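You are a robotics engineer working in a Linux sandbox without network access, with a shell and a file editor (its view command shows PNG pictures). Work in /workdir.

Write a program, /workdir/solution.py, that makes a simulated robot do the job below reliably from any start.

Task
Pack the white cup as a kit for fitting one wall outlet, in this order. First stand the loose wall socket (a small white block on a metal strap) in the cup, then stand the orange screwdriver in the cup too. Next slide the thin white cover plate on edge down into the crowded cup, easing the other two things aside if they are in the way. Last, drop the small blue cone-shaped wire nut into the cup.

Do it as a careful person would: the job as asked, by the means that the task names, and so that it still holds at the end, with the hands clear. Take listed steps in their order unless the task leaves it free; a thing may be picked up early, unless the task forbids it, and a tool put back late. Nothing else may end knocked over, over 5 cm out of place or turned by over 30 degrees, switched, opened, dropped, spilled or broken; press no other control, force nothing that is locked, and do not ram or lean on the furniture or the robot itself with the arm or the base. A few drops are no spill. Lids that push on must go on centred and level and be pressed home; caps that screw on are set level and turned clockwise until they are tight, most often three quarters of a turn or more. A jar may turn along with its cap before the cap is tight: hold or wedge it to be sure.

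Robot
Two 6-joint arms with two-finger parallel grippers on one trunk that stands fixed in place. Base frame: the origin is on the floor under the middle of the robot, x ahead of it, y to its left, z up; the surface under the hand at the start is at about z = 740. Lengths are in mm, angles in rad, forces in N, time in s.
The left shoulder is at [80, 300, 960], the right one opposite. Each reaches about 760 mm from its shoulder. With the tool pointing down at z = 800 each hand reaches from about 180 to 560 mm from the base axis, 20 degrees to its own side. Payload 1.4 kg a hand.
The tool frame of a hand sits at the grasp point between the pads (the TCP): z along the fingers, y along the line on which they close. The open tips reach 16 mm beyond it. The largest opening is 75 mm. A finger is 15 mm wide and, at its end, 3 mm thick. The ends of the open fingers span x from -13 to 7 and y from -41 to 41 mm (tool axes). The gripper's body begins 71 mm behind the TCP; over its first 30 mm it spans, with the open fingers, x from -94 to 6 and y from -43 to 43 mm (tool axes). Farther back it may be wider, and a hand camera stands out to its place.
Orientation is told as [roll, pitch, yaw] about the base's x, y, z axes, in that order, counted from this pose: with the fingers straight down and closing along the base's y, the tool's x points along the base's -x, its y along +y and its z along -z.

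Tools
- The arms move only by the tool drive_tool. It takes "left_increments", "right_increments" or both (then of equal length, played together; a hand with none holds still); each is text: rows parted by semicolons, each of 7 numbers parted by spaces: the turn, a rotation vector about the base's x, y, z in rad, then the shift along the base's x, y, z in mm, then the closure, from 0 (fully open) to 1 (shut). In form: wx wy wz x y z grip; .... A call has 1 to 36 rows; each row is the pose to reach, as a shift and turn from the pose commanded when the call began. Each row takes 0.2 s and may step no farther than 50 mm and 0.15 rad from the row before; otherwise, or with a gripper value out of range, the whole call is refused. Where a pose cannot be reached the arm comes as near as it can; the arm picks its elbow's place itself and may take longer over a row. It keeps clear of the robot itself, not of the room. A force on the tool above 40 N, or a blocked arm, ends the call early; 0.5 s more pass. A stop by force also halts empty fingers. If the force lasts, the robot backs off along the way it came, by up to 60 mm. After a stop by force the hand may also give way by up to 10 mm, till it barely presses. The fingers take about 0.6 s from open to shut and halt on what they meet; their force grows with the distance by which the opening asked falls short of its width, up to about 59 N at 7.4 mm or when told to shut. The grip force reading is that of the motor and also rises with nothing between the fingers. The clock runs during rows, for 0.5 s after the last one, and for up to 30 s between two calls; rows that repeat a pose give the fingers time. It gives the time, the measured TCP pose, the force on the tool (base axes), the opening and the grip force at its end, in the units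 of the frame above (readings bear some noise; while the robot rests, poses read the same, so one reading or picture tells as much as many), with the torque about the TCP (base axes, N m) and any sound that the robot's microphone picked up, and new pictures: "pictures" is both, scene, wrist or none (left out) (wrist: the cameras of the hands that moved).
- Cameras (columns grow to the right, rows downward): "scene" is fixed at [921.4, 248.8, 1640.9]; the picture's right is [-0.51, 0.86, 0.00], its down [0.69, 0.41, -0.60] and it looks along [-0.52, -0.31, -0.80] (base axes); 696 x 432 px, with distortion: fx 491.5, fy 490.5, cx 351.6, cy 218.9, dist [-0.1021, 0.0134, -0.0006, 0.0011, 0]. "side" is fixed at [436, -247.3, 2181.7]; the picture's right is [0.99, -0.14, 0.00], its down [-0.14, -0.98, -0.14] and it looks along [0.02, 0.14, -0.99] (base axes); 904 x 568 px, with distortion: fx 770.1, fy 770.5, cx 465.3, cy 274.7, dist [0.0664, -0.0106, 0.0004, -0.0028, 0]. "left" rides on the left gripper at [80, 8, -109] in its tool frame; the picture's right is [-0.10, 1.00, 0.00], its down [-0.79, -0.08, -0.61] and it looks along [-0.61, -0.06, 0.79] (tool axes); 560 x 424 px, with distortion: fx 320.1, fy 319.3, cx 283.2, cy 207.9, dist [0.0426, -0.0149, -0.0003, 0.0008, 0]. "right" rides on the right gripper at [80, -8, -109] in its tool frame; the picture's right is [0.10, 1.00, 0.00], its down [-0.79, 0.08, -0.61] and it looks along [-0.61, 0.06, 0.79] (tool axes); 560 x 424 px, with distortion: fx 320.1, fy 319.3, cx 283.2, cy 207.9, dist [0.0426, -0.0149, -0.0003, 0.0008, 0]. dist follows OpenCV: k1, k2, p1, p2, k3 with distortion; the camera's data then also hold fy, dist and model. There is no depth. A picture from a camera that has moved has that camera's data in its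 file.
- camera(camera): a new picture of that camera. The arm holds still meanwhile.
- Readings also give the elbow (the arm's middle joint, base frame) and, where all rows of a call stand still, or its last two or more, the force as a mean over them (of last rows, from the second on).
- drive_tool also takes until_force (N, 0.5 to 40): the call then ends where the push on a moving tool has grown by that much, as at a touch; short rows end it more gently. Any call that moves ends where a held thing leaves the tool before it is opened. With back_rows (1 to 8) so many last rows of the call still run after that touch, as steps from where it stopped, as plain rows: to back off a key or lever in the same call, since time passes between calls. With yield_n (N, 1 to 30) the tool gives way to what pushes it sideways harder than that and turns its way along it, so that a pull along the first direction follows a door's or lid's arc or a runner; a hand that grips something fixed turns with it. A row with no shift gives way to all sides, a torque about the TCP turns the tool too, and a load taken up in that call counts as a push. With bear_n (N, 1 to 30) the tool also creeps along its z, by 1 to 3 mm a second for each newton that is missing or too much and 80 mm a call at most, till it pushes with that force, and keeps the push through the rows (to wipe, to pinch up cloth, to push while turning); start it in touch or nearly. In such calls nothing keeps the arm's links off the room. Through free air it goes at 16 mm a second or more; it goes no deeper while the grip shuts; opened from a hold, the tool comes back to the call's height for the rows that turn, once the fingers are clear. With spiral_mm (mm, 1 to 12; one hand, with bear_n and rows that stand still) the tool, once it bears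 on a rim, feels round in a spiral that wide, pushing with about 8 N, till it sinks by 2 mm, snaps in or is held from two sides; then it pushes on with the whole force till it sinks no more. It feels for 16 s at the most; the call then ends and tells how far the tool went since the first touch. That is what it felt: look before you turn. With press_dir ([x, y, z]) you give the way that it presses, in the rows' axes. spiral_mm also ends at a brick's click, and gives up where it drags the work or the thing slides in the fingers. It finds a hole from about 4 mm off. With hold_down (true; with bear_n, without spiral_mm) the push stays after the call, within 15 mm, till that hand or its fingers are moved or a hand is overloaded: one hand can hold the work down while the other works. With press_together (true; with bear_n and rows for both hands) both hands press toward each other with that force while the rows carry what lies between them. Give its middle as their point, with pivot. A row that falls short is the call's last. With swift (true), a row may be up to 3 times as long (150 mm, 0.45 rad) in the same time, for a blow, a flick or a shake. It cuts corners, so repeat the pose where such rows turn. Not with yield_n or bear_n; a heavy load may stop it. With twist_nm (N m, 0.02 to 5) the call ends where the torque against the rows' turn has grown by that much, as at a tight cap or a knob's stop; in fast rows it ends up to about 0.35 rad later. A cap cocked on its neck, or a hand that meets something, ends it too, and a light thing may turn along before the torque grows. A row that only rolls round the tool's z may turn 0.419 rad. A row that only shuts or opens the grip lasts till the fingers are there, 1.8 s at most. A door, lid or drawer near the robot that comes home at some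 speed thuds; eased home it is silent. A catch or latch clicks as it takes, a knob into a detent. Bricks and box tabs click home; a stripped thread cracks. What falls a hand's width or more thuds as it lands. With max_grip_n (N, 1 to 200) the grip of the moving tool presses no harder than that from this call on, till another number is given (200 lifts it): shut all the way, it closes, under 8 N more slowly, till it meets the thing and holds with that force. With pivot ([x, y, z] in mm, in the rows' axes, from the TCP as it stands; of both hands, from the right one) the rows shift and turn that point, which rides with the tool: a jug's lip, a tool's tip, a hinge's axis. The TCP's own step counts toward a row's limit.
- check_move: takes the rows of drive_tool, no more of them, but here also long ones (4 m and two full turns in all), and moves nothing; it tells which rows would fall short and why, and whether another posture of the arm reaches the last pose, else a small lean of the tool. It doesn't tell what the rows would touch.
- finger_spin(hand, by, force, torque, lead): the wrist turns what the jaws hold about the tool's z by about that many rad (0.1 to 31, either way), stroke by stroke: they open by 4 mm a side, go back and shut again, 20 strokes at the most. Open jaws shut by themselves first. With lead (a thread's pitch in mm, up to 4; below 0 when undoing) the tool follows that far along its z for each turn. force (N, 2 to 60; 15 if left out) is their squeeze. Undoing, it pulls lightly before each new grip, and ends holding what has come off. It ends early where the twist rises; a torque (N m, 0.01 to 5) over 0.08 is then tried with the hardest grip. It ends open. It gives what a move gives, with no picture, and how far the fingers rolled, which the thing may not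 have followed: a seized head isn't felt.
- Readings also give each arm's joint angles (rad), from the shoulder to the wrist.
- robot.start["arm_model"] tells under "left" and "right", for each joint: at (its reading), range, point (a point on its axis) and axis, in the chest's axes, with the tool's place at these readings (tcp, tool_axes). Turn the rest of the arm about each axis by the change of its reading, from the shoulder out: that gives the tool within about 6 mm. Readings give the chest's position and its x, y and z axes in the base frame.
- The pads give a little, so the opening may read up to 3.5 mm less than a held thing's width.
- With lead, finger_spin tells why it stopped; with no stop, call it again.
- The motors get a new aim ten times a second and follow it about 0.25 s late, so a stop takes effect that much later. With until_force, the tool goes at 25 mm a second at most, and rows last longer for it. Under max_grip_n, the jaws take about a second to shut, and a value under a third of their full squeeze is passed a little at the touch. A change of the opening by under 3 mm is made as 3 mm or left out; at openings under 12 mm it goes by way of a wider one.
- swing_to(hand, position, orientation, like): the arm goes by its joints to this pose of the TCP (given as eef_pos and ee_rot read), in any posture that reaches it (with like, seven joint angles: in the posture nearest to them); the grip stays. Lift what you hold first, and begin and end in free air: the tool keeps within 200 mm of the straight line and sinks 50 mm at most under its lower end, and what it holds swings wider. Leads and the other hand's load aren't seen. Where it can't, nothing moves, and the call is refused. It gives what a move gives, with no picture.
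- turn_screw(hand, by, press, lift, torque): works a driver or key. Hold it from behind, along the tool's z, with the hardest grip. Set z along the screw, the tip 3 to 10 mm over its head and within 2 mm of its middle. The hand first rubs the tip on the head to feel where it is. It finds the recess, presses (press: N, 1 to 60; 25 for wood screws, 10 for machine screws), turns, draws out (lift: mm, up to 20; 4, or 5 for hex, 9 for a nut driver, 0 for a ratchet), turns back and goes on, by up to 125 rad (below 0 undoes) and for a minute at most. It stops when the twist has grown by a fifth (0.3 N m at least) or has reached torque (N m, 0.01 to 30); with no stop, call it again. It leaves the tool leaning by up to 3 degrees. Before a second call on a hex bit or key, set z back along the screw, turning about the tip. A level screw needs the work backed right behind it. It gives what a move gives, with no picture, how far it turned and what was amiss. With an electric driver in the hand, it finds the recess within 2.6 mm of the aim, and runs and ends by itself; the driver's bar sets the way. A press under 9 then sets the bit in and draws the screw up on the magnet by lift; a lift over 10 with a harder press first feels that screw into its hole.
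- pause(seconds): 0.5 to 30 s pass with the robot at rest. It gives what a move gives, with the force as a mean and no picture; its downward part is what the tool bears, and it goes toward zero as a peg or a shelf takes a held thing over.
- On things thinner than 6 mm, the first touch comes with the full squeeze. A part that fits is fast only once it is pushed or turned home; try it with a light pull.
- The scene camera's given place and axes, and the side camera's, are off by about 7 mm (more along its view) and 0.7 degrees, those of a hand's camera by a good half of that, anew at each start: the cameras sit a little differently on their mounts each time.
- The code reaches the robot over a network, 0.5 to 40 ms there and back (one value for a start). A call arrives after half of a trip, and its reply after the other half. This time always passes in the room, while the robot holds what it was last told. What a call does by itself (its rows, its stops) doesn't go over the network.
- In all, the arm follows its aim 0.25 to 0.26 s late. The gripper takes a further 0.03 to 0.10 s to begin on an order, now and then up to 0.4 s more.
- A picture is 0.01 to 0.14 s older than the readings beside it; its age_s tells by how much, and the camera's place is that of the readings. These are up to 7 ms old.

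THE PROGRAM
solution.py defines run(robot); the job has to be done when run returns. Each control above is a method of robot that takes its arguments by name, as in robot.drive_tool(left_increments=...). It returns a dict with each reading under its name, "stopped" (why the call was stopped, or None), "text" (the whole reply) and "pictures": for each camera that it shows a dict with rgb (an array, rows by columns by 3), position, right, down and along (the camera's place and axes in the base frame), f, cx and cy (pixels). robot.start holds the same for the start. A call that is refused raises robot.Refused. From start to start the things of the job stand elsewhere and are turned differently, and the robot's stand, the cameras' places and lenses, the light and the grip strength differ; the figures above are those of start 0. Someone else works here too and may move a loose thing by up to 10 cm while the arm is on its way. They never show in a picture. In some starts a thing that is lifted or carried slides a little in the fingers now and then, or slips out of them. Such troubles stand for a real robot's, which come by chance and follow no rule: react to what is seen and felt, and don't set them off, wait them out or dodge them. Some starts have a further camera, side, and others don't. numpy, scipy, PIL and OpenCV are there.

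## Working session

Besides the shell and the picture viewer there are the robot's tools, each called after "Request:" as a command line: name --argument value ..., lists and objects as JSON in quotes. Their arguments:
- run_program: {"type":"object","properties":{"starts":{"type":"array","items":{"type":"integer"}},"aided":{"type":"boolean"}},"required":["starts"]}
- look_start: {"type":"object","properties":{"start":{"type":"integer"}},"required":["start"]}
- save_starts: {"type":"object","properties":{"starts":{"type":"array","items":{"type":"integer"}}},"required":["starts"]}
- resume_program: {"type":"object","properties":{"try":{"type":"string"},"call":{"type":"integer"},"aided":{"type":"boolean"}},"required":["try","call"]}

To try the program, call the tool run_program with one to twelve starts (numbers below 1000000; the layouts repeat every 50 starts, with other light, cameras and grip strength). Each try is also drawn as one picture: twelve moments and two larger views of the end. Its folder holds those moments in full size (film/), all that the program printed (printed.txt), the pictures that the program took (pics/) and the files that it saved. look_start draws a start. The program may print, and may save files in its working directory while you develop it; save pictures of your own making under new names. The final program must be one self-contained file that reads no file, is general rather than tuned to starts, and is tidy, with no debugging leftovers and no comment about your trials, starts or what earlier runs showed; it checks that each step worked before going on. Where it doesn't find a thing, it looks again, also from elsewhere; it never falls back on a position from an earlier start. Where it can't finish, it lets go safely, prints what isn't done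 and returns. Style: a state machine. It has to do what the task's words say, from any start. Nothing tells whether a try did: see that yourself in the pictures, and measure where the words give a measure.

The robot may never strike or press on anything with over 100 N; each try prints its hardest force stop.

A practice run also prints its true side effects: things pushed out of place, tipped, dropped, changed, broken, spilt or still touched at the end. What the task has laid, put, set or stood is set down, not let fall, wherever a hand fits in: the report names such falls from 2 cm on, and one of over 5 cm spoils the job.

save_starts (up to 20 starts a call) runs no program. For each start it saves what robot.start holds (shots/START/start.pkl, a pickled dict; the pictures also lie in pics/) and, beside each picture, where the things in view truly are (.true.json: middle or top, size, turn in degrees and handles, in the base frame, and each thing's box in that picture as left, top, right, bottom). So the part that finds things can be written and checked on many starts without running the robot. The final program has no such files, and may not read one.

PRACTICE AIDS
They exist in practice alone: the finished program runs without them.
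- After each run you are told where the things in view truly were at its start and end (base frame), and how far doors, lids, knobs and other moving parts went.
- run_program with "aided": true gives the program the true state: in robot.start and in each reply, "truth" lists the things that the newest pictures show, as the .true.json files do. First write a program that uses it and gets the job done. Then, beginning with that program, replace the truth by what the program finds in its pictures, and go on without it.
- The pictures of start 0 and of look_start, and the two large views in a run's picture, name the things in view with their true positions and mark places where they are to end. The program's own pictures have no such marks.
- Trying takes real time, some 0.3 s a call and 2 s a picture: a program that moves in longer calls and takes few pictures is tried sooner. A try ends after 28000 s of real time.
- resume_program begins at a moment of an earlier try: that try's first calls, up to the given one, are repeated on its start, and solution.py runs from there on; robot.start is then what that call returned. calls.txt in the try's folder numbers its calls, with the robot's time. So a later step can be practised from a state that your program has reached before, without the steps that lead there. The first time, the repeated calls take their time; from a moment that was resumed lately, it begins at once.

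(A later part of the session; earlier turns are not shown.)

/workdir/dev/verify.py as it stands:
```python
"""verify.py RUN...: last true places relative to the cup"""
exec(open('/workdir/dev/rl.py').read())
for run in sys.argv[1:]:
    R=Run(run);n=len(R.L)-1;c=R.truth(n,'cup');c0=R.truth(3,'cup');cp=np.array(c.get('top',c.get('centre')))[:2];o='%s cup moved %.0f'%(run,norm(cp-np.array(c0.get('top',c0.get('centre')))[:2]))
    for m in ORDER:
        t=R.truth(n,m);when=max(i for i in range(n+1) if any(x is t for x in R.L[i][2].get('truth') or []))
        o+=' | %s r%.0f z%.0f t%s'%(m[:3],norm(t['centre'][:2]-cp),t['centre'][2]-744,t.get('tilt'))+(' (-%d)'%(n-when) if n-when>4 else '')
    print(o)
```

Request:
run_program --starts '[17,18,19,20,21,23,24,25,27,28,29,30]' --aided true

```text
start 17: the program ran to its end; ended at 326 s after 179 calls; force stops 0; side effects: none; picture: runs/028_start17/film.png
truly, at the start (base frame, mm): unfitted wall receptacle middle [450.0, 227.0, 752.0], turned 65.0 degrees; wash cup top [485.0, -8.0, 744.0], turned 118.0 degrees; cross screwdriver middle [345.0, -298.0, 755.0], turned 97.0 degrees; outlet cover plate middle [315.0, 95.0, 743.0], turned 76.0 degrees; wire nut middle [466.0, 106.0, 752.0], turned 54.0 degrees; laser level switch middle [524.0, -389.0, 841.0], turned to -0.0 degrees (shut 0.0, open 44.0); laser level middle [530.0, -400.0, 787.0], turned -75.0 degrees; flagging tape middle [475.0, -140.0, 755.0], turned -90.0 degrees; wire nut middle [604.0, 374.0, 755.0], turned -97.0 degrees; wire nut middle [632.0, 342.0, 755.0], turned -87.0 degrees; wire nut middle [660.0, 311.0, 755.0], turned -171.0 degrees; parts tray middle [660.0, 390.0, 754.0], turned -90.0 degrees; stud finder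 middle [370.0, -580.0, 756.0], turned 70.0 degrees; brush cup middle [485.0, -8.0, 795.0], turned 118.0 degrees; wire nut middle [688.0, 342.0, 755.0], turned 7.0 degrees; electrical box middle [530.0, -580.0, 775.0], turned -40.0 degrees
truly, at the end (base frame, mm): unfitted wall receptacle middle [508.0, -20.0, 796.0], turned -123.0 degrees; wash cup top [489.0, -9.0, 744.0], turned 122.0 degrees; cross screwdriver middle [489.0, -27.0, 833.0], turned 53.0 degrees; outlet cover plate middle [483.0, -5.0, 801.0], turned 54.0 degrees; wire nut middle [471.0, 8.0, 756.0], turned 4.0 degrees; laser level switch middle [524.0, -389.0, 841.0], turned to -0.0 degrees (shut 0.0, open 44.0); pendulum lock middle [489.0, -390.0, 787.0], turned to -0.0 degrees (shut 0.0, open 44.0); laser level middle [530.0, -400.0, 787.0], turned -75.0 degrees; stud finder middle [370.0, -580.0, 756.0], turned 70.0 degrees; stud finder switch middle [355.0, -620.0, 778.0], turned to -0.0 degrees (shut 0.0, open 44.0); flagging tape middle [475.0, -140.0, 755.0], turned -90.0 degrees; wire nut middle [604.0, 374.0, 755.0], turned -97.0 degrees; electrical box middle [530.0, -580.0, 775.0], turned -40.0 degrees; wire nut middle [632.0, 342.0, 755.0], turned -87.0 degrees; wire nut middle [660.0, 311.0, 755.0], turned -171.0 degrees; parts tray middle [660.0, 390.0, 754.0], turned -90.0 degrees
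truly, parts that move: laser level switch turns from 0 (shut) to 44 (open) degrees: -0 at the start, -0 to -0 on the way, -0 at the end; stud finder switch turns from 0 (shut) to 44 (open) degrees: -0 at the start, -0 to -0 on the way, -0 at the end; voltage pen switch turns from 0 (shut) to 44 (open) degrees: -0 at the start, -0 to -0 on the way, -0 at the end; pendulum lock turns from 0 (shut) to 44 (open) degrees: -0 at the start, -0 to -0 on the way, -0 at the end; print button slides from 0 (shut) to 3 (open) mm: -0 at the start, -0 to -0 on the way, -0 at the end
Setback: the plate is not where it was
The cup is packed.

start 18: the program ran to its end; ended at 361 s after 204 calls; force stops 0; side effects: none; picture: runs/028_start18/film.png
truly, at the start (base frame, mm): unfitted wall receptacle middle [443.0, 379.0, 752.0], turned 101.0 degrees; wash cup top [538.0, 46.0, 744.0], turned -159.0 degrees; cross screwdriver middle [348.0, -326.0, 755.0], turned 117.0 degrees; outlet cover plate middle [401.0, 50.0, 743.0], turned 28.0 degrees; wire nut middle [373.0, 208.0, 752.0], turned -84.0 degrees; pendulum lock middle [539.0, -340.0, 787.0], turned to -0.0 degrees (shut 0.0, open 44.0); laser level switch middle [574.0, -339.0, 841.0], turned to -0.0 degrees (shut 0.0, open 44.0); flagging tape middle [460.0, -142.0, 755.0], turned -90.0 degrees; laser level middle [580.0, -350.0, 787.0], turned -75.0 degrees; stud finder middle [420.0, -530.0, 756.0], turned 70.0 degrees; stud finder switch middle [405.0, -570.0, 778.0], turned to -0.0 degrees (shut 0.0, open 44.0); brush cup middle [538.0, 46.0, 795.0], turned -159.0 degrees; wire nut middle [654.0, 424.0, 755.0], turned -97.0 degrees; electrical box middle [580.0, -530.0, 775.0], turned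 -40.0 degrees; wire nut middle [682.0, 392.0, 755.0], turned -87.0 degrees; wire nut middle [710.0, 361.0, 755.0], turned -171.0 degrees
truly, at the end (base frame, mm): unfitted wall receptacle middle [565.0, 31.0, 796.0], turned 61.0 degrees; wash cup top [544.0, 42.0, 744.0], turned -157.0 degrees; cross screwdriver middle [560.0, 51.0, 833.0], turned -119.0 degrees; outlet cover plate middle [534.0, 48.0, 801.0], turned 56.0 degrees; wire nut middle [537.0, 16.0, 792.0], turned -39.0 degrees; laser level switch middle [574.0, -339.0, 841.0], turned to -0.0 degrees (shut 0.0, open 44.0); stud finder middle [420.0, -530.0, 756.0], turned 70.0 degrees; pendulum lock middle [539.0, -340.0, 787.0], turned to -0.0 degrees (shut 0.0, open 44.0); stud finder switch middle [405.0, -570.0, 778.0], turned to -0.0 degrees (shut 0.0, open 44.0); laser level middle [580.0, -350.0, 787.0], turned -75.0 degrees; flagging tape middle [460.0, -142.0, 755.0], turned -90.0 degrees; electrical box middle [580.0, -530.0, 775.0], turned -40.0 degrees; wire nut middle [654.0, 424.0, 755.0], turned -97.0 degrees
truly, parts that move: pendulum lock turns from 0 (shut) to 44 (open) degrees: -0 at the start, -0 to -0 on the way, -0 at the end; laser level switch turns from 0 (shut) to 44 (open) degrees: -0 at the start, -0 to -0 on the way, -0 at the end; stud finder switch turns from 0 (shut) to 44 (open) degrees: -0 at the start, -0 to -0 on the way, -0 at the end; voltage pen switch turns from 0 (shut) to 44 (open) degrees: -0 at the start, -0 to -0 on the way, -0 at the end; print button slides from 0 (shut) to 3 (open) mm: -0 at the start, -0 to -0 on the way, -0 at the end
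The cup is packed.

start 19: the program ran to its end; ended at 311 s after 173 calls; force stops 0; side effects: none; picture: runs/028_start19/film.png
truly, at the start (base frame, mm): unfitted wall receptacle middle [472.0, 331.0, 752.0], turned 167.0 degrees; wash cup top [670.0, 54.0, 744.0], turned -70.0 degrees; cross screwdriver middle [392.0, -251.0, 755.0], turned -92.0 degrees; outlet cover plate middle [486.0, -61.0, 743.0], turned -101.0 degrees; wire nut middle [534.0, 35.0, 752.0], turned 47.0 degrees; flagging tape middle [560.0, -190.0, 755.0], turned -90.0 degrees; pendulum lock middle [589.0, -440.0, 787.0], turned to -0.0 degrees (shut 0.0, open 44.0); laser level switch middle [624.0, -439.0, 841.0], turned to -0.0 degrees (shut 0.0, open 44.0); laser level middle [630.0, -450.0, 787.0], turned -75.0 degrees; wire nut middle [704.0, 324.0, 755.0], turned -97.0 degrees; wire nut middle [704.0, 419.0, 755.0], turned -180.0 degrees; wire nut middle [732.0, 292.0, 755.0], turned -87.0 degrees; stud finder middle [470.0, -630.0, 756.0], turned 70.0 degrees; wire nut middle [732.0, 388.0, 755.0], turned -175.0 degrees; brush cup middle [670.0, 54.0, 795.0], turned -70.0 degrees; wire nut middle [732.0, 419.0, 755.0], turned -88.0 degrees
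truly, at the end (base frame, mm): unfitted wall receptacle middle [703.0, 44.0, 796.0], turned -108.0 degrees; wash cup top [682.0, 51.0, 744.0], turned -65.0 degrees; cross screwdriver middle [697.0, 62.0, 833.0], turned -115.0 degrees; outlet cover plate middle [671.0, 56.0, 801.0], turned 64.0 degrees; pendulum lock middle [589.0, -440.0, 787.0], turned to -0.0 degrees (shut 0.0, open 44.0); laser level switch middle [624.0, -439.0, 841.0], turned to -0.0 degrees (shut 0.0, open 44.0); flagging tape middle [560.0, -190.0, 755.0], turned -90.0 degrees; stud finder middle [470.0, -630.0, 756.0], turned 70.0 degrees; laser level middle [630.0, -450.0, 787.0], turned -75.0 degrees; stud finder switch middle [455.0, -670.0, 778.0], turned to -0.0 degrees (shut 0.0, open 44.0)
truly, parts that move: pendulum lock turns from 0 (shut) to 44 (open) degrees: -0 at the start, -0 to -0 on the way, -0 at the end; laser level switch turns from 0 (shut) to 44 (open) degrees: -0 at the start, -0 to -0 on the way, -0 at the end; stud finder switch turns from 0 (shut) to 44 (open) degrees: -0 at the start, -0 to -0 on the way, -0 at the end; voltage pen switch turns from 0 (shut) to 44 (open) degrees: -0 at the start, -0 to -0 on the way, -0 at the end; label dial turns from 0 (shut) to 120 (open) degrees: 0 at the start, 0 to 0 on the way, 0 at the end; print button slides from 0 (shut) to 3 (open) mm: -0 at the start, -0 to -0 on the way, -0 at the end
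The cup is packed.

start 20: the program ran to its end; ended at 337 s after 188 calls; force stops 0; side effects: none; picture: runs/028_start20/film.png
truly, at the start (base frame, mm): unfitted wall receptacle middle [430.0, 485.0, 752.0], turned 97.0 degrees; wash cup top [625.0, 133.0, 744.0], turned 21.0 degrees; cross screwdriver middle [402.0, -66.0, 755.0], turned -7.0 degrees; outlet cover plate middle [477.0, 211.0, 743.0], turned 109.0 degrees; wire nut middle [462.0, 365.0, 752.0], turned 17.0 degrees; pendulum lock middle [539.0, -390.0, 787.0], turned to -0.0 degrees (shut 0.0, open 44.0); laser level switch middle [574.0, -389.0, 841.0], turned to -0.0 degrees (shut 0.0, open 44.0); laser level middle [580.0, -400.0, 787.0], turned -75.0 degrees; flagging tape middle [460.0, 46.0, 755.0], turned -90.0 degrees; wire nut middle [654.0, 374.0, 755.0], turned -97.0 degrees; brush cup middle [625.0, 133.0, 795.0], turned 21.0 degrees; stud finder middle [420.0, -580.0, 756.0], turned 70.0 degrees; wire nut middle [682.0, 342.0, 755.0], turned -87.0 degrees; stud finder switch middle [405.0, -620.0, 778.0], turned to -0.0 degrees (shut 0.0, open 44.0); wire nut middle [654.0, 469.0, 755.0], turned -180.0 degrees; wire nut middle [710.0, 311.0, 755.0], turned -171.0 degrees
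truly, at the end (base frame, mm): unfitted wall receptacle middle [657.0, 122.0, 796.0], turned -108.0 degrees; wash cup top [636.0, 129.0, 744.0], turned 23.0 degrees; cross screwdriver middle [651.0, 141.0, 833.0], turned -108.0 degrees; outlet cover plate middle [624.0, 133.0, 801.0], turned 73.0 degrees; wire nut middle [636.0, 99.0, 777.0], turned -83.0 degrees; laser level switch middle [574.0, -389.0, 841.0], turned to -0.0 degrees (shut 0.0, open 44.0); pendulum lock middle [539.0, -390.0, 787.0], turned to -0.0 degrees (shut 0.0, open 44.0); stud finder middle [420.0, -580.0, 756.0], turned 70.0 degrees; laser level middle [580.0, -400.0, 787.0], turned -75.0 degrees; stud finder switch middle [405.0, -620.0, 778.0], turned to -0.0 degrees (shut 0.0, open 44.0); electrical box middle [580.0, -580.0, 775.0], turned -40.0 degrees; wire nut middle [654.0, 374.0, 755.0], turned -97.0 degrees; flagging tape middle [460.0, 46.0, 755.0], turned -90.0 degrees; wire nut middle [654.0, 469.0, 755.0], turned -180.0 degrees
truly, parts that move: pendulum lock turns from 0 (shut) to 44 (open) degrees: -0 at the start, -0 to -0 on the way, -0 at the end; laser level switch turns from 0 (shut) to 44 (open) degrees: -0 at the start, -0 to -0 on the way, -0 at the end; stud finder switch turns from 0 (shut) to 44 (open) degrees: -0 at the start, -0 to -0 on the way, -0 at the end; voltage pen switch turns from 0 (shut) to 44 (open) degrees: -0 at the start, -0 to -0 on the way, -0 at the end; battery cover turns from 0 (shut) to 110 (open) degrees: -0 at the start, -0 to -0 on the way, -0 at the end; label dial turns from 0 (shut) to 120 (open) degrees: 0 at the start, 0 to 0 on the way, 0 at the end; print button slides from 0 (shut) to 3 (open) mm: -0 at the start, -0 to -0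 on the way, -0 at the end
The cup is packed.

start 21: the program ran to its end; ended at 310 s after 172 calls; force stops 0; side effects: none; picture: runs/028_start21/film.png
truly, at the start (base frame, mm): unfitted wall receptacle middle [400.0, 292.0, 752.0], turned 1.0 degrees; wash cup top [578.0, -8.0, 744.0], turned -100.0 degrees; cross screwdriver middle [356.0, -317.0, 755.0], turned -23.0 degrees; outlet cover plate middle [382.0, 40.0, 743.0], turned -46.0 degrees; wire nut middle [284.0, 181.0, 752.0], turned -169.0 degrees; laser level switch middle [524.0, -389.0, 841.0], turned to -0.0 degrees (shut 0.0, open 44.0); pendulum lock middle [489.0, -390.0, 787.0], turned to -0.0 degrees (shut 0.0, open 44.0); laser level middle [530.0, -400.0, 787.0], turned -75.0 degrees; flagging tape middle [453.0, -140.0, 755.0], turned -90.0 degrees; wire nut middle [604.0, 374.0, 755.0], turned -97.0 degrees; wire nut middle [632.0, 342.0, 755.0], turned -87.0 degrees; wire nut middle [660.0, 311.0, 755.0], turned -171.0 degrees; wire nut middle [604.0, 469.0, 755.0], turned -180.0 degrees; wire nut middle [632.0, 438.0, 755.0], turned -175.0 degrees; parts tray middle [660.0, 390.0, 754.0], turned -90.0 degrees; stud finder middle [370.0, -580.0, 756.0], turned 70.0 degrees
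truly, at the end (base frame, mm): unfitted wall receptacle middle [608.0, -21.0, 795.0], turned 66.0 degrees; wash cup top [588.0, -13.0, 744.0], turned -98.0 degrees; cross screwdriver middle [605.0, -4.0, 833.0], turned -122.0 degrees; outlet cover plate middle [578.0, -6.0, 801.0], turned -124.0 degrees; wire nut middle [567.0, -5.0, 757.0], turned -164.0 degrees; laser level switch middle [524.0, -389.0, 841.0], turned to -0.0 degrees (shut 0.0, open 44.0); pendulum lock middle [489.0, -390.0, 787.0], turned to -0.0 degrees (shut 0.0, open 44.0); laser level middle [530.0, -400.0, 787.0], turned -75.0 degrees; stud finder middle [370.0, -580.0, 756.0], turned 70.0 degrees; stud finder switch middle [355.0, -620.0, 778.0], turned to -0.0 degrees (shut 0.0, open 44.0); flagging tape middle [453.0, -140.0, 755.0], turned -90.0 degrees; electrical box middle [530.0, -580.0, 775.0], turned -40.0 degrees; wire nut middle [604.0, 374.0, 755.0], turned -97.0 degrees; wire nut middle [604.0, 469.0, 755.0], turned -180.0 degrees; wire nut middle [632.0, 342.0, 755.0], turned -87.0 degrees; wire nut middle [632.0, 438.0, 755.0], turned -175.0 degrees
truly, parts that move: laser level switch turns from 0 (shut) to 44 (open) degrees: -0 at the start, -0 to -0 on the way, -0 at the end; pendulum lock turns from 0 (shut) to 44 (open) degrees: -0 at the start, -0 to -0 on the way, -0 at the end; stud finder switch turns from 0 (shut) to 44 (open) degrees: -0 at the start, -0 to -0 on the way, -0 at the end; voltage pen switch turns from 0 (shut) to 44 (open) degrees: -0 at the start, -0 to -0 on the way, -0 at the end; print button slides from 0 (shut) to 3 (open) mm: -0 at the start, -0 to -0 on the way, -0 at the end; label dial turns from 0 (shut) to 120 (open) degrees: 0 at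 the start, 0 to 0 on the way, 0 at the end
   STOP 104 stopped in row 5 (left hand): the held thing left the tool; the commanded pose is now the measured one
Setback: the plate slipped out of the left hand
The cup is packed.

start 23: the program ran to its end; ended at 288 s after 155 calls; force stops 0; side effects: none; picture: runs/028_start23/film.png
truly, at the start (base frame, mm): unfitted wall receptacle middle [340.0, 413.0, 752.0], turned -2.0 degrees; wash cup top [534.0, 83.0, 744.0], turned -123.0 degrees; cross screwdriver middle [376.0, -110.0, 755.0], turned 12.0 degrees; outlet cover plate middle [295.0, 262.0, 743.0], turned 24.0 degrees; wire nut middle [444.0, 380.0, 752.0], turned -128.0 degrees; laser level middle [530.0, -400.0, 787.0], turned -75.0 degrees; wire nut middle [604.0, 374.0, 755.0], turned -97.0 degrees; wire nut middle [632.0, 342.0, 755.0], turned -87.0 degrees; brush cup middle [534.0, 83.0, 795.0], turned -123.0 degrees; flagging tape middle [410.0, 38.0, 755.0], turned -90.0 degrees; wire nut middle [660.0, 311.0, 755.0], turned -171.0 degrees; wire nut middle [604.0, 469.0, 755.0], turned -180.0 degrees; wire nut middle [632.0, 438.0, 755.0], turned -175.0 degrees; stud finder middle [370.0, -580.0, 756.0], turned 70.0 degrees; parts tray middle [660.0, 390.0, 754.0], turned -90.0 degrees; wire nut middle [660.0, 406.0, 755.0], turned -173.0 degrees
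truly, at the end (base frame, mm): unfitted wall receptacle middle [559.0, 72.0, 796.0], turned -113.0 degrees; wash cup top [538.0, 81.0, 744.0], turned -121.0 degrees; cross screwdriver middle [553.0, 92.0, 833.0], turned -116.0 degrees; outlet cover plate middle [530.0, 85.0, 801.0], turned 64.0 degrees; wire nut middle [513.0, 73.0, 756.0], turned -114.0 degrees; laser level switch middle [524.0, -389.0, 841.0], turned to -0.0 degrees (shut 0.0, open 44.0); pendulum lock middle [489.0, -390.0, 787.0], turned to -0.0 degrees (shut 0.0, open 44.0); laser level middle [530.0, -400.0, 787.0], turned -75.0 degrees; stud finder middle [370.0, -580.0, 756.0], turned 70.0 degrees; stud finder switch middle [355.0, -620.0, 778.0], turned to -0.0 degrees (shut 0.0, open 44.0); electrical box middle [530.0, -580.0, 775.0], turned -40.0 degrees; wire nut middle [604.0, 374.0, 755.0], turned -97.0 degrees; wire nut middle [604.0, 469.0, 755.0], turned -180.0 degrees; wire nut middle [632.0, 342.0, 755.0], turned -87.0 degrees; wire nut middle [632.0, 438.0, 755.0], turned -175.0 degrees; flagging tape middle [410.0, 38.0, 755.0], turned -90.0 degrees
truly, parts that move: stud finder switch turns from 0 (shut) to 44 (open) degrees: -0 at the start, -0 to -0 on the way, -0 at the end; laser level switch turns from 0 (shut) to 44 (open) degrees: -0 at the start, -0 to -0 on the way, -0 at the end; pendulum lock turns from 0 (shut) to 44 (open) degrees: -0 at the start, -0 to -0 on the way, -0 at the end; voltage pen switch turns from 0 (shut) to 44 (open) degrees: -0 at the start, -0 to -0 on the way, -0 at the end; print button slides from 0 (shut) to 3 (open) mm: -0 at the start, -0 to -0 on the way, -0 at the end; label dial turns from 0 (shut) to 120 (open) degrees: 0 at the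 start, 0 to 0 on the way, 0 at the end
The cup is packed.

start 24: the program ran to its end; ended at 338 s after 207 calls; force stops 0; side effects: none; picture: runs/028_start24/film.png
truly, at the start (base frame, mm): unfitted wall receptacle middle [562.0, 230.0, 752.0], turned 44.0 degrees; wash cup top [647.0, 60.0, 744.0], turned 11.0 degrees; cross screwdriver middle [411.0, -227.0, 755.0], turned 89.0 degrees; outlet cover plate middle [458.0, 35.0, 743.0], turned -81.0 degrees; wire nut middle [391.0, 300.0, 752.0], turned -80.0 degrees; pendulum lock middle [539.0, -340.0, 787.0], turned to -0.0 degrees (shut 0.0, open 44.0); laser level switch middle [574.0, -339.0, 841.0], turned to -0.0 degrees (shut 0.0, open 44.0); laser level middle [580.0, -350.0, 787.0], turned -75.0 degrees; stud finder middle [420.0, -530.0, 756.0], turned 70.0 degrees; flagging tape middle [513.0, -90.0, 755.0], turned -90.0 degrees; stud finder switch middle [405.0, -570.0, 778.0], turned to -0.0 degrees (shut 0.0, open 44.0); electrical box middle [580.0, -530.0, 775.0], turned -40.0 degrees; wire nut middle [654.0, 424.0, 755.0], turned -97.0 degrees; wire nut middle [682.0, 392.0, 755.0], turned -87.0 degrees; wire nut middle [710.0, 361.0, 755.0], turned -171.0 degrees; brush cup middle [647.0, 60.0, 795.0], turned 11.0 degrees
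truly, at the end (base frame, mm): unfitted wall receptacle middle [676.0, 50.0, 796.0], turned 66.0 degrees; wash cup top [655.0, 59.0, 744.0], turned 9.0 degrees; cross screwdriver middle [671.0, 70.0, 833.0], turned -114.0 degrees; outlet cover plate middle [648.0, 62.0, 801.0], turned -113.0 degrees; laser level switch middle [574.0, -339.0, 841.0], turned to -0.0 degrees (shut 0.0, open 44.0); stud finder middle [420.0, -530.0, 756.0], turned 70.0 degrees; pendulum lock middle [539.0, -340.0, 787.0], turned to -0.0 degrees (shut 0.0, open 44.0); stud finder switch middle [405.0, -570.0, 778.0], turned to -0.0 degrees (shut 0.0, open 44.0); laser level middle [580.0, -350.0, 787.0], turned -75.0 degrees; electrical box middle [580.0, -530.0, 775.0], turned -40.0 degrees; flagging tape middle [513.0, -90.0, 755.0], turned -90.0 degrees; wire nut middle [654.0, 424.0, 755.0], turned -97.0 degrees
truly, parts that move: pendulum lock turns from 0 (shut) to 44 (open) degrees: -0 at the start, -0 to -0 on the way, -0 at the end; laser level switch turns from 0 (shut) to 44 (open) degrees: -0 at the start, -0 to -0 on the way, -0 at the end; stud finder switch turns from 0 (shut) to 44 (open) degrees: -0 at the start, -0 to -0 on the way, -0 at the end; voltage pen switch turns from 0 (shut) to 44 (open) degrees: -0 at the start, -0 to -0 on the way, -0 at the end; print button slides from 0 (shut) to 3 (open) mm: -0 at the start, -0 to -0 on the way, -0 at the end; label dial turns from 0 (shut) to 120 (open) degrees: 0 at the start, 0 to 0 on the way, 0 at the end; label printer switch turns from 0 (shut) to 44 (open) degrees: 0 at the start, 0 to 0 on the way, 0 at the end
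The cup is packed.

start 25: the program ran to its end; ended at 385 s after 198 calls; force stops 0; side effects: none; picture: runs/028_start25/film.png
truly, at the start (base frame, mm): unfitted wall receptacle middle [377.0, 227.0, 752.0], turned -40.0 degrees; wash cup top [528.0, 103.0, 744.0], turned 119.0 degrees; cross screwdriver middle [372.0, -338.0, 755.0], turned -136.0 degrees; outlet cover plate middle [344.0, -67.0, 743.0], turned -11.0 degrees; wire nut middle [435.0, 47.0, 752.0], turned 87.0 degrees; pendulum lock middle [539.0, -390.0, 787.0], turned to -0.0 degrees (shut 0.0, open 44.0); laser level switch middle [574.0, -389.0, 841.0], turned to -0.0 degrees (shut 0.0, open 44.0); laser level middle [580.0, -400.0, 787.0], turned -75.0 degrees; flagging tape middle [460.0, -90.0, 755.0], turned -90.0 degrees; brush cup middle [528.0, 103.0, 795.0], turned 119.0 degrees; wire nut middle [654.0, 374.0, 755.0], turned -97.0 degrees; stud finder middle [420.0, -580.0, 756.0], turned 70.0 degrees; wire nut middle [682.0, 342.0, 755.0], turned -87.0 degrees; wire nut middle [654.0, 469.0, 755.0], turned -180.0 degrees; stud finder switch middle [405.0, -620.0, 778.0], turned to -0.0 degrees (shut 0.0, open 44.0); wire nut middle [710.0, 311.0, 755.0], turned -171.0 degrees
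truly, at the end (base frame, mm): unfitted wall receptacle middle [559.0, 90.0, 796.0], turned -116.0 degrees; wash cup top [539.0, 99.0, 744.0], turned 122.0 degrees; cross screwdriver middle [555.0, 109.0, 832.0], turned -116.0 degrees; outlet cover plate middle [532.0, 102.0, 801.0], turned 66.0 degrees; wire nut middle [525.0, 118.0, 750.0], turned 103.0 degrees; laser level switch middle [574.0, -389.0, 841.0], turned to -0.0 degrees (shut 0.0, open 44.0); pendulum lock middle [539.0, -390.0, 787.0], turned to -0.0 degrees (shut 0.0, open 44.0); stud finder middle [420.0, -580.0, 756.0], turned 70.0 degrees; stud finder switch middle [405.0, -620.0, 778.0], turned to -0.0 degrees (shut 0.0, open 44.0); laser level middle [580.0, -400.0, 787.0], turned -75.0 degrees; flagging tape middle [486.0, -97.0, 755.0], turned -84.0 degrees; brush cup middle [539.0, 99.0, 795.0], turned 122.0 degrees; electrical box middle [580.0, -580.0, 775.0], turned -40.0 degrees; wire nut middle [654.0, 374.0, 755.0], turned -97.0 degrees; wire nut middle [654.0, 469.0, 755.0], turned -180.0 degrees
truly, parts that move: pendulum lock turns from 0 (shut) to 44 (open) degrees: -0 at the start, -0 to -0 on the way, -0 at the end; laser level switch turns from 0 (shut) to 44 (open) degrees: -0 at the start, -0 to -0 on the way, -0 at the end; stud finder switch turns from 0 (shut) to 44 (open) degrees: -0 at the start, -0 to -0 on the way, -0 at the end; voltage pen switch turns from 0 (shut) to 44 (open) degrees: -0 at the start, -0 to -0 on the way, -0 at the end; print button slides from 0 (shut) to 3 (open) mm: -0 at the start, -0 to -0 on the way, -0 at the end; label dial turns from 0 (shut) to 120 (open) degrees: 0 at the start, 0 to 0 on the way, 0 at the end
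Setback: the fingers did not close on the plate as they should
Setback: no hand can get at the plate
The cup is packed.

start 27: the program ran to its end; ended at 327 s after 188 calls; force stops 0; side effects: none; picture: runs/028_start27/film.png
truly, at the start (base frame, mm): unfitted wall receptacle middle [339.0, 69.0, 752.0], turned -109.0 degrees; cross screwdriver middle [393.0, -353.0, 755.0], turned -168.0 degrees; outlet cover plate middle [356.0, -87.0, 743.0], turned -6.0 degrees; wire nut middle [387.0, 165.0, 752.0], turned 116.0 degrees; flagging tape middle [460.0, -220.0, 755.0], turned -90.0 degrees; laser level switch middle [574.0, -389.0, 841.0], turned to -0.0 degrees (shut 0.0, open 44.0); laser level middle [580.0, -400.0, 787.0], turned -75.0 degrees; wire nut middle [654.0, 374.0, 755.0], turned -97.0 degrees; brush cup middle [625.0, -124.0, 795.0], turned 64.0 degrees; stud finder middle [420.0, -580.0, 756.0], turned 70.0 degrees; wire nut middle [682.0, 342.0, 755.0], turned -87.0 degrees; wire nut middle [654.0, 469.0, 755.0], turned -180.0 degrees; stud finder switch middle [405.0, -620.0, 778.0], turned to -0.0 degrees (shut 0.0, open 44.0); wire nut middle [710.0, 311.0, 755.0], turned -171.0 degrees; wire nut middle [682.0, 438.0, 755.0], turned -175.0 degrees; electrical box middle [580.0, -580.0, 775.0], turned -40.0 degrees
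truly, at the end (base frame, mm): unfitted wall receptacle middle [646.0, -146.0, 795.0], turned -127.0 degrees; wash cup top [628.0, -133.0, 744.0], turned 65.0 degrees; cross screwdriver middle [644.0, -126.0, 833.0], turned -126.0 degrees; outlet cover plate middle [618.0, -126.0, 801.0], turned 53.0 degrees; laser level switch middle [574.0, -389.0, 841.0], turned to -0.0 degrees (shut 0.0, open 44.0); pendulum lock middle [539.0, -390.0, 787.0], turned to -0.0 degrees (shut 0.0, open 44.0); flagging tape middle [460.0, -220.0, 755.0], turned -90.0 degrees; stud finder middle [420.0, -580.0, 756.0], turned 70.0 degrees; laser level middle [580.0, -400.0, 787.0], turned -75.0 degrees; stud finder switch middle [405.0, -620.0, 778.0], turned to -0.0 degrees (shut 0.0, open 44.0); electrical box middle [580.0, -580.0, 775.0], turned -40.0 degrees; wire nut middle [654.0, 374.0, 755.0], turned -97.0 degrees; wire nut middle [654.0, 469.0, 755.0], turned -180.0 degrees
truly, parts that move: laser level switch turns from 0 (shut) to 44 (open) degrees: -0 at the start, -0 to -0 on the way, -0 at the end; stud finder switch turns from 0 (shut) to 44 (open) degrees: -0 at the start, -0 to -0 on the way, -0 at the end; pendulum lock turns from 0 (shut) to 44 (open) degrees: -0 at the start, -0 to -0 on the way, -0 at the end; voltage pen switch turns from 0 (shut) to 44 (open) degrees: -0 at the start, -0 to -0 on the way, -0 at the end; print button slides from 0 (shut) to 3 (open) mm: -0 at the start, -0 to -0 on the way, -0 at the end
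The cup is packed.

start 28: the program ran to its end; ended at 632 s after 413 calls; force stops 0; side effects: none; picture: runs/028_start28/film.png
truly, at the start (base frame, mm): unfitted wall receptacle middle [423.0, 373.0, 752.0], turned -72.0 degrees; cross screwdriver middle [423.0, -229.0, 755.0], turned -110.0 degrees; outlet cover plate middle [405.0, 220.0, 743.0], turned -10.0 degrees; wire nut middle [328.0, 322.0, 752.0], turned -89.0 degrees; laser level switch middle [574.0, -389.0, 841.0], turned to -0.0 degrees (shut 0.0, open 44.0); brush cup middle [541.0, 165.0, 795.0], turned 78.0 degrees; laser level middle [580.0, -400.0, 787.0], turned -75.0 degrees; wire nut middle [654.0, 374.0, 755.0], turned -97.0 degrees; stud finder middle [420.0, -580.0, 756.0], turned 70.0 degrees; wire nut middle [682.0, 342.0, 755.0], turned -87.0 degrees; flagging tape middle [460.0, 12.0, 755.0], turned -90.0 degrees; stud finder switch middle [405.0, -620.0, 778.0], turned to -0.0 degrees (shut 0.0, open 44.0); wire nut middle [710.0, 311.0, 755.0], turned -171.0 degrees; wire nut middle [682.0, 438.0, 755.0], turned -175.0 degrees; electrical box middle [580.0, -580.0, 775.0], turned -40.0 degrees; parts tray middle [710.0, 390.0, 754.0], turned -90.0 degrees
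truly, at the end (base frame, mm): unfitted wall receptacle middle [564.0, 154.0, 796.0], turned -112.0 degrees; cross screwdriver middle [559.0, 176.0, 832.0], turned -109.0 degrees; outlet cover plate middle [537.0, 165.0, 801.0], turned -107.0 degrees; wire nut middle [431.0, 367.0, 746.0], turned -85.0 degrees; laser level switch middle [574.0, -389.0, 841.0], turned to -0.0 degrees (shut 0.0, open 44.0); pendulum lock middle [539.0, -390.0, 787.0], turned to -0.0 degrees (shut 0.0, open 44.0); stud finder middle [420.0, -580.0, 756.0], turned 70.0 degrees; laser level middle [580.0, -400.0, 787.0], turned -75.0 degrees; stud finder switch middle [405.0, -620.0, 778.0], turned to -0.0 degrees (shut 0.0, open 44.0); brush cup middle [544.0, 163.0, 795.0], turned 80.0 degrees; electrical box middle [580.0, -580.0, 775.0], turned -40.0 degrees; wire nut middle [654.0, 374.0, 755.0], turned -97.0 degrees; wire nut middle [654.0, 469.0, 755.0], turned -180.0 degrees
truly, parts that move: laser level switch turns from 0 (shut) to 44 (open) degrees: -0 at the start, -0 to -0 on the way, -0 at the end; stud finder switch turns from 0 (shut) to 44 (open) degrees: -0 at the start, -0 to -0 on the way, -0 at the end; pendulum lock turns from 0 (shut) to 44 (open) degrees: -0 at the start, -0 to -0 on the way, -0 at the end; voltage pen switch turns from 0 (shut) to 44 (open) degrees: -0 at the start, -0 to -0 on the way, -0 at the end
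   STOP 151 stopped in row 4 (left hand): the held thing left the tool; the commanded pose is now the measured one
Setback: the nut slipped out of the left hand
Setback: the fingers did not close on the nut as they should
Setback: the fingers did not close on the nut as they should
Setback: the fingers did not close on the nut as they should
Setback: the fingers did not close on the nut as they should
Setback: the fingers did not close on the nut as they should
Setback: the fingers did not close on the nut as they should
Setback: the fingers did not close on the nut as they should
Setback: the fingers did not close on the nut as they should
Setback: the fingers did not close on the nut as they should
Setback: the fingers did not close on the nut as they should
Setback: the fingers did not close on the nut as they should
Setback: the fingers did not close on the nut as they should
Setback: the fingers did not close on the nut as they should
Setback: the fingers did not close on the nut as they should
Setback: the fingers did not close on the nut as they should
Setback: the fingers did not close on the nut as they should
Setback: the fingers did not close on the nut as they should
Setback: the fingers did not close on the nut as they should
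Not in the cup: nut

start 29: the program ran to its end; ended at 371 s after 207 calls; force stops 0; side effects: none; picture: runs/028_start29/film.png
truly, at the start (base frame, mm): unfitted wall receptacle middle [496.0, 353.0, 752.0], turned -69.0 degrees; wash cup top [567.0, 57.0, 744.0], turned 61.0 degrees; cross screwdriver middle [332.0, -272.0, 755.0], turned -1.0 degrees; outlet cover plate middle [382.0, 34.0, 743.0], turned -118.0 degrees; wire nut middle [477.0, 127.0, 752.0], turned 179.0 degrees; laser level switch middle [524.0, -389.0, 841.0], turned to -0.0 degrees (shut 0.0, open 44.0); pendulum lock middle [489.0, -390.0, 787.0], turned to -0.0 degrees (shut 0.0, open 44.0); laser level middle [530.0, -400.0, 787.0], turned -75.0 degrees; flagging tape middle [476.0, -140.0, 755.0], turned -90.0 degrees; wire nut middle [604.0, 374.0, 755.0], turned -97.0 degrees; wire nut middle [632.0, 342.0, 755.0], turned -87.0 degrees; wire nut middle [660.0, 311.0, 755.0], turned -171.0 degrees; wire nut middle [604.0, 469.0, 755.0], turned -180.0 degrees; wire nut middle [632.0, 438.0, 755.0], turned -175.0 degrees; parts tray middle [660.0, 390.0, 754.0], turned -90.0 degrees; stud finder middle [370.0, -580.0, 756.0], turned 70.0 degrees
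truly, at the end (base frame, mm): unfitted wall receptacle middle [596.0, 47.0, 795.0], turned 62.0 degrees; wash cup top [577.0, 56.0, 744.0], turned 57.0 degrees; cross screwdriver middle [578.0, 37.0, 833.0], turned 64.0 degrees; outlet cover plate middle [565.0, 61.0, 801.0], turned -115.0 degrees; wire nut middle [558.0, 72.0, 756.0], turned 138.0 degrees; laser level switch middle [524.0, -389.0, 841.0], turned to -0.0 degrees (shut 0.0, open 44.0); pendulum lock middle [489.0, -390.0, 787.0], turned to -0.0 degrees (shut 0.0, open 44.0); laser level middle [530.0, -400.0, 787.0], turned -75.0 degrees; stud finder middle [370.0, -580.0, 756.0], turned 70.0 degrees; stud finder switch middle [355.0, -620.0, 778.0], turned to -0.0 degrees (shut 0.0, open 44.0); flagging tape middle [476.0, -140.0, 755.0], turned -90.0 degrees; electrical box middle [530.0, -580.0, 775.0], turned -40.0 degrees; wire nut middle [604.0, 374.0, 755.0], turned -97.0 degrees; wire nut middle [604.0, 469.0, 755.0], turned -180.0 degrees; wire nut middle [632.0, 342.0, 755.0], turned -87.0 degrees; wire nut middle [632.0, 438.0, 755.0], turned -175.0 degrees
truly, parts that move: laser level switch turns from 0 (shut) to 44 (open) degrees: -0 at the start, -0 to -0 on the way, -0 at the end; pendulum lock turns from 0 (shut) to 44 (open) degrees: -0 at the start, -0 to -0 on the way, -0 at the end; stud finder switch turns from 0 (shut) to 44 (open) degrees: -0 at the start, -0 to -0 on the way, -0 at the end; voltage pen switch turns from 0 (shut) to 44 (open) degrees: -0 at the start, -0 to -0 on the way, -0 at the end; battery cover turns from 0 (shut) to 110 (open) degrees: -0 at the start, -0 to -0 on the way, -0 at the end; print button slides from 0 (shut) to 3 (open) mm: -0 at the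 start, -0 to -0 on the way, -0 at the end; label dial turns from 0 (shut) to 120 (open) degrees: 0 at the start, 0 to 0 on the way, 0 at the end
Setback: the socket is not where it was
The cup is packed.

start 30: the program ran to its end; ended at 284 s after 162 calls; force stops 0; side effects: none; picture: runs/028_start30/film.png
truly, at the start (base frame, mm): unfitted wall receptacle middle [423.0, 382.0, 752.0], turned 38.0 degrees; wash cup top [602.0, 161.0, 744.0], turned -93.0 degrees; cross screwdriver middle [332.0, -136.0, 755.0], turned -99.0 degrees; outlet cover plate middle [345.0, 65.0, 743.0], turned 168.0 degrees; wire nut middle [424.0, 163.0, 752.0], turned 159.0 degrees; laser level switch middle [574.0, -439.0, 841.0], turned to -0.0 degrees (shut 0.0, open 44.0); laser level middle [580.0, -450.0, 787.0], turned -75.0 degrees; brush cup middle [602.0, 161.0, 795.0], turned -93.0 degrees; wire nut middle [654.0, 324.0, 755.0], turned -97.0 degrees; flagging tape middle [460.0, -37.0, 755.0], turned -90.0 degrees; wire nut middle [654.0, 419.0, 755.0], turned -180.0 degrees; wire nut middle [682.0, 292.0, 755.0], turned -87.0 degrees; wire nut middle [682.0, 388.0, 755.0], turned -175.0 degrees; wire nut middle [682.0, 419.0, 755.0], turned -88.0 degrees; wire nut middle [710.0, 261.0, 755.0], turned -171.0 degrees; wire nut middle [710.0, 356.0, 755.0], turned -173.0 degrees
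truly, at the end (base frame, mm): unfitted wall receptacle middle [628.0, 153.0, 795.0], turned -102.0 degrees; wash cup top [606.0, 158.0, 744.0], turned -88.0 degrees; cross screwdriver middle [620.0, 170.0, 833.0], turned -106.0 degrees; outlet cover plate middle [599.0, 160.0, 801.0], turned -104.0 degrees; wire nut middle [586.0, 158.0, 756.0], turned 158.0 degrees; laser level switch middle [574.0, -439.0, 841.0], turned to -0.0 degrees (shut 0.0, open 44.0); pendulum lock middle [539.0, -440.0, 787.0], turned to -0.0 degrees (shut 0.0, open 44.0); laser level middle [580.0, -450.0, 787.0], turned -75.0 degrees; stud finder middle [420.0, -630.0, 756.0], turned 70.0 degrees; stud finder switch middle [405.0, -670.0, 778.0], turned to -0.0 degrees (shut 0.0, open 44.0); brush cup middle [606.0, 158.0, 795.0], turned -88.0 degrees; wire nut middle [654.0, 324.0, 755.0], turned -97.0 degrees; flagging tape middle [460.0, -37.0, 755.0], turned -90.0 degrees; wire nut middle [654.0, 419.0, 755.0], turned -180.0 degrees
truly, parts that move: laser level switch turns from 0 (shut) to 44 (open) degrees: -0 at the start, -0 to -0 on the way, -0 at the end; voltage pen switch turns from 0 (shut) to 44 (open) degrees: -0 at the start, -0 to -0 on the way, -0 at the end; pendulum lock turns from 0 (shut) to 44 (open) degrees: -0 at the start, -0 to -0 on the way, -0 at the end; battery cover turns from 0 (shut) to 110 (open) degrees: -0 at the start, -0 to -0 on the way, -0 at the end; stud finder switch turns from 0 (shut) to 44 (open) degrees: -0 at the start, -0 to -0 on the way, -0 at the end
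The cup is packed.
```

```bash
cd /workdir; python3 dev/verify.py 028_start{17,18,19,20,21,23,24,25,27,28,29,30}; grep -n -A45 "locate nut" runs/028_start28/trace.txt | head -75
```

```text
028_start17 cup moved 4 | soc r22 z52 t86 | scr r18 z89 t90 | pla r7 z57 t92 | nut r25 z12 t0
028_start18 cup moved 7 | soc r24 z52 t87 | scr r18 z89 t89 | pla r12 z57 t97 | nut r27 z48 t57
028_start19 cup moved 12 | soc r22 z52 t86 | scr r19 z89 t96 | pla r12 z57 t98 | nut r28 z12 t0
028_start20 cup moved 12 | soc r22 z52 t87 | scr r19 z89 t97 | pla r13 z57 t97 | nut r30 z33 t77
028_start21 cup moved 11 | soc r22 z51 t85 | scr r19 z89 t96 | pla r12 z57 t98 | nut r22 z13 t57
028_start23 cup moved 4 | soc r23 z52 t87 | scr r19 z89 t95 | pla r9 z57 t94 | nut r26 z12 t0
028_start24 cup moved 8 | soc r23 z52 t87 | scr r19 z89 t95 | pla r8 z57 t92 | nut r22 z14 t26
028_start25 cup moved 12 | soc r22 z52 t86 | scr r19 z88 t99 | pla r8 z57 t92 | nut r24 z6 t101
028_start27 cup moved 9 | soc r22 z51 t86 | scr r17 z89 t81 | pla r12 z57 t96 | nut r31 z12 t180
028_start28 cup moved 4 | soc r22 z52 t87 | scr r20 z88 t100 | pla r7 z57 t92 | nut r233 z2 t101
028_start29 cup moved 10 | soc r21 z51 t86 | scr r19 z89 t93 | pla r13 z57 t97 | nut r25 z12 t0
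028_start30 cup moved 5 | soc r23 z51 t86 | scr r18 z89 t94 | pla r7 z57 t91 | nut r20 z12 t0
94:136   258s locate nut
95-      #138 see nut 0.82/1.00  pre [-6.  -8.7  0. ] err [0.4 1.3]
96-138   261s choose nut
97-      #138 choose 1.39 ('left', array([ 9.,  0., 10.]), 125) None
98-138   261s approach nut
99-      #140 see nut 0.86/1.00  pre [ 0.1 -1.   0. ] err [0.5 0.8]
100-140   263s grasp nut
101-      #143 see nut 0.88/1.00  pre [-0.6 -1.5  0. ] err [0.5 0.4]
102-      #149 at grasp off [ 2.  -0.1  1. ] z -2.0 [-1.7, 0.0, 2.8]
103-      #150 gripped 13.9 17.6
104-   STOP 151 stopped in row 4 (left hand): the held thing left the tool; the commanded pose is now the measured one
105-Setback: the nut slipped out of the left hand
106-151   276s recover nut
107:155   284s locate nut
108-      #157 see nut 0.85/1.00  pre [66.6 35.3  0. ] err [-3.6 -2. ]
109-157   287s choose nut
110-      #157 choose 1.40 ('left', array([ 9.,  0., 10.]), 125) None
111-157   287s approach nut
112-      #159 see nut 0.89/1.00  pre [1.2 1.1 0. ] err [-2.9 -1.4]
113-159   289s grasp nut
114-      #162 see nut 0.84/1.00  pre [-0.9  2.2  0. ] err [-3.2 -0.5]
115-      #164 at grasp off [ 0.6 -0.4 -0.3] z -0.1 [0.0, 0.0, 2.1]
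116-      #165 gripped 0.0 3.2
117-Setback: the fingers did not close on the nut as they should
118-167   300s recover nut
119:168   303s locate nut
120-      #170 see nut 0.88/1.00  pre [0. 5. 0.] err [-3.2 -6.4]
121-170   306s choose nut
122-      #170 choose 1.40 ('left', array([ 9.,  0., 10.]), 125) None
123-170   306s approach nut
124-      #172 see nut 0.88/1.00  pre [0.6 6.2 0. ] err [-3. -5.]
125-172   307s grasp nut
126-      #176 see nut 0.88/1.00  pre [0.4 4.3 0. ] err [-3.  -4.2]
127-      #178 at grasp off [-0.2  0.4  0.3] z -0.2 [1.0, 0.1, 2.8]
128-      #179 gripped 0.0 34.6
129-Setback: the fingers did not close on the nut as they should
130-181   319s recover nut
131:182   322s locate nut
132-      #184 see nut 0.85/1.00  pre [4.1 5.3 0. ] err [-5.5 -6.5]
133-      #184 see cup 0.63/0.81  pre [-2.6 -1.5 -4.2] err [1.3 0.9]
134-184   324s choose nut
135-      #184 choose 1.40 ('left', array([ 9.,  0., 10.]), 125) None
136-184   324s approach nut
137-      #186 see nut 0.84/1.00  pre [4.1 6.8 0. ] err [-4.5 -5.3]
138-186   326s grasp nut
139-      #189 see nut 0.90/1.00  pre [3.1 5.6 0. ] err [-4.2 -4.7]
140-      #194 at grasp off [1.1 0.9 0.8] z -1.3 [1.1, -0.7, 3.1]
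141-      #195 gripped 0.0 35.5
142-Setback: the fingers did not close on the nut as they should
143-197   339s recover nut
144:198   342s locate nut
145-      #200 see nut 0.84/1.00  pre [14.3  5.8  0. ] err [-13.   -5.2]
146-200   345s choose nut
147-      #200 choose 1.40 ('left', array([ 9.,  0., 10.]), 125) None
148-200   345s approach nut
149-      #202 see nut 0.86/1.00  pre [12.4  7.1  0. ] err [-12.1  -4.7]
150-202   346s grasp nut
151-      #204 see nut 0.86/1.00  pre [10.1  6.6  0. ] err [-11.4  -4.1]
152-      #207 at grasp off [1.7 0.5 0.8] z -1.7 [0.3, 1.1, 2.3]
153-      #208 gripped 0.0 34.4
154-Setback: the fingers did not close on the nut as they should
155-210   357s recover nut
156:211   360s locate nut
157-      #213 see nut 0.86/1.00  pre [10.3  4.1  0. ] err [-10.7  -3.8]
158-213   363s choose nut
159-      #213 choose 1.40 ('left', array([ 9.,  0., 10.]), 125) None
160-213   363s approach nut
161-      #215 see nut 0.86/1.00  pre [10.1  5.5  0. ] err [-9.9 -3.4]
162-215   364s grasp nut
163-      #218 see nut 0.87/1.00  pre [8.4 5.1 0. ] err [-9.4 -3. ]
164-      #221 at grasp off [0.2 0.9 0.9] z -0.9 [0.2, -0.4, 2.9]
165-      #222 gripped 0.0 33.8
166-Setback: the fingers did not close on the nut as they should
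167-224   376s recover nut
168:225   379s locate nut
```

```bash
cd /workdir; sed -n '/locate plate/,/carry plate/p' runs/028_start25/trace.txt | grep -v "see cup\|see nut" | head -80
```

```text
 83   168s locate plate
      #85 see plate 0.84/1.00  pre [  0.7 -20.2   2.4] err [ 4.4 -4.7]
 85   172s choose plate
      #85 choose 0.93 ('right', array([ 5.,  0., 14.]), 110) [351.6  70.  743. ]
 85   172s approach plate
      #88 see plate 0.85/0.90  pre [-5.3  8.2  2.6] err [-1.8  1.1]
 88   183s grasp plate
      #90 see plate 0.76/1.00  pre [-1.  -1.8  2.2] err [-2.   0.8]
      #93 at grasp off [3.3 3.4 0.6] z -2.2 [-2.0, 0.1, 1.2]
      #94 at grasp off [3.5 3.  0.9] z -2.5 [-5.9, -1.1, 3.4]
      #95 at grasp off [3.7 2.6 1.2] z -2.8 [-5.4, -2.7, 1.2]
      #96 at grasp off [ -4.6 -13.9  -3.2] z 4.5 [-0.9, 0.2, 6.9]
      #97 gripped 0.0 7.0
Setback: the fingers did not close on the plate as they should
 99   204s recover plate
100   208s locate plate
      #102 see plate 0.90/0.81  pre [59.3 -0.1 -0.3] err [-0.5 -1.6]
102   214s choose plate
      #102 choose 0.00 None None
Setback: no hand can get at the plate
102   214s recover plate
103   221s locate plate
      #105 see plate 0.85/0.97  pre [0.7 0.5 2.7] err [ 0.4 -2.3]
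105   226s choose plate
      #105 choose 0.36 ('left', array([47.,  0., 14.]), 110) [351.6 -20.  743. ]
105   226s approach plate
      #107 see plate 0.87/1.00  pre [ 3.7  2.  -1.3] err [ 1.4 -0.9]
107   232s grasp plate
      #109 see plate 0.84/1.00  pre [ 2.4  1.6 -0.6] err [ 1.9 -0.1]
      #113 at grasp off [-0.5 -1.4 -1.4] z 1.2 [-5.6, 3.2, 2.3]
      #114 at grasp off [-1.1  6.3 -0.7] z 2.1 [-2.8, 2.0, 2.5]
      #115 at grasp off [-0.5  8.2 -1.3] z 1.5 [-6.0, 2.6, 2.3]
      #116 gripped 69.0 29.3
117   248s shift plate
      #121 shifted off [-1.3  1.3 -0.1] z 0.5 [-0.9, 0.2, -0.5]
123   256s choose plate
      #123 choose 1.34 ('left', array([-53.,   0.,  16.]), 70) None
123   256s approach plate
      #125 see plate 0.93/0.84  pre [-2.1  0.7  0.1] err [3.8 4.6]
125   261s grasp plate
      #127 see plate 0.93/0.80  pre [-0.7 -1.2  0.5] err [3.3 4. ]
      #134 at grasp off [-9.8 17.2 -3.1] z -3.4 [-4.5, 10.4, 2.4]
      #135 at grasp off [-5.2  6.4 -1.6] z -1.3 [5.4, -10.6, -0.5]
      #136 at grasp off [ 0.5 -4.7 -0.3] z 1.3 [-4.0, 6.3, 1.3]
      #137 at grasp off [ 10.4 -15.1   3.3] z 0.6 [3.3, -6.7, 2.8]
      #138 gripped 69.0 27.5
139   284s carry plate
```

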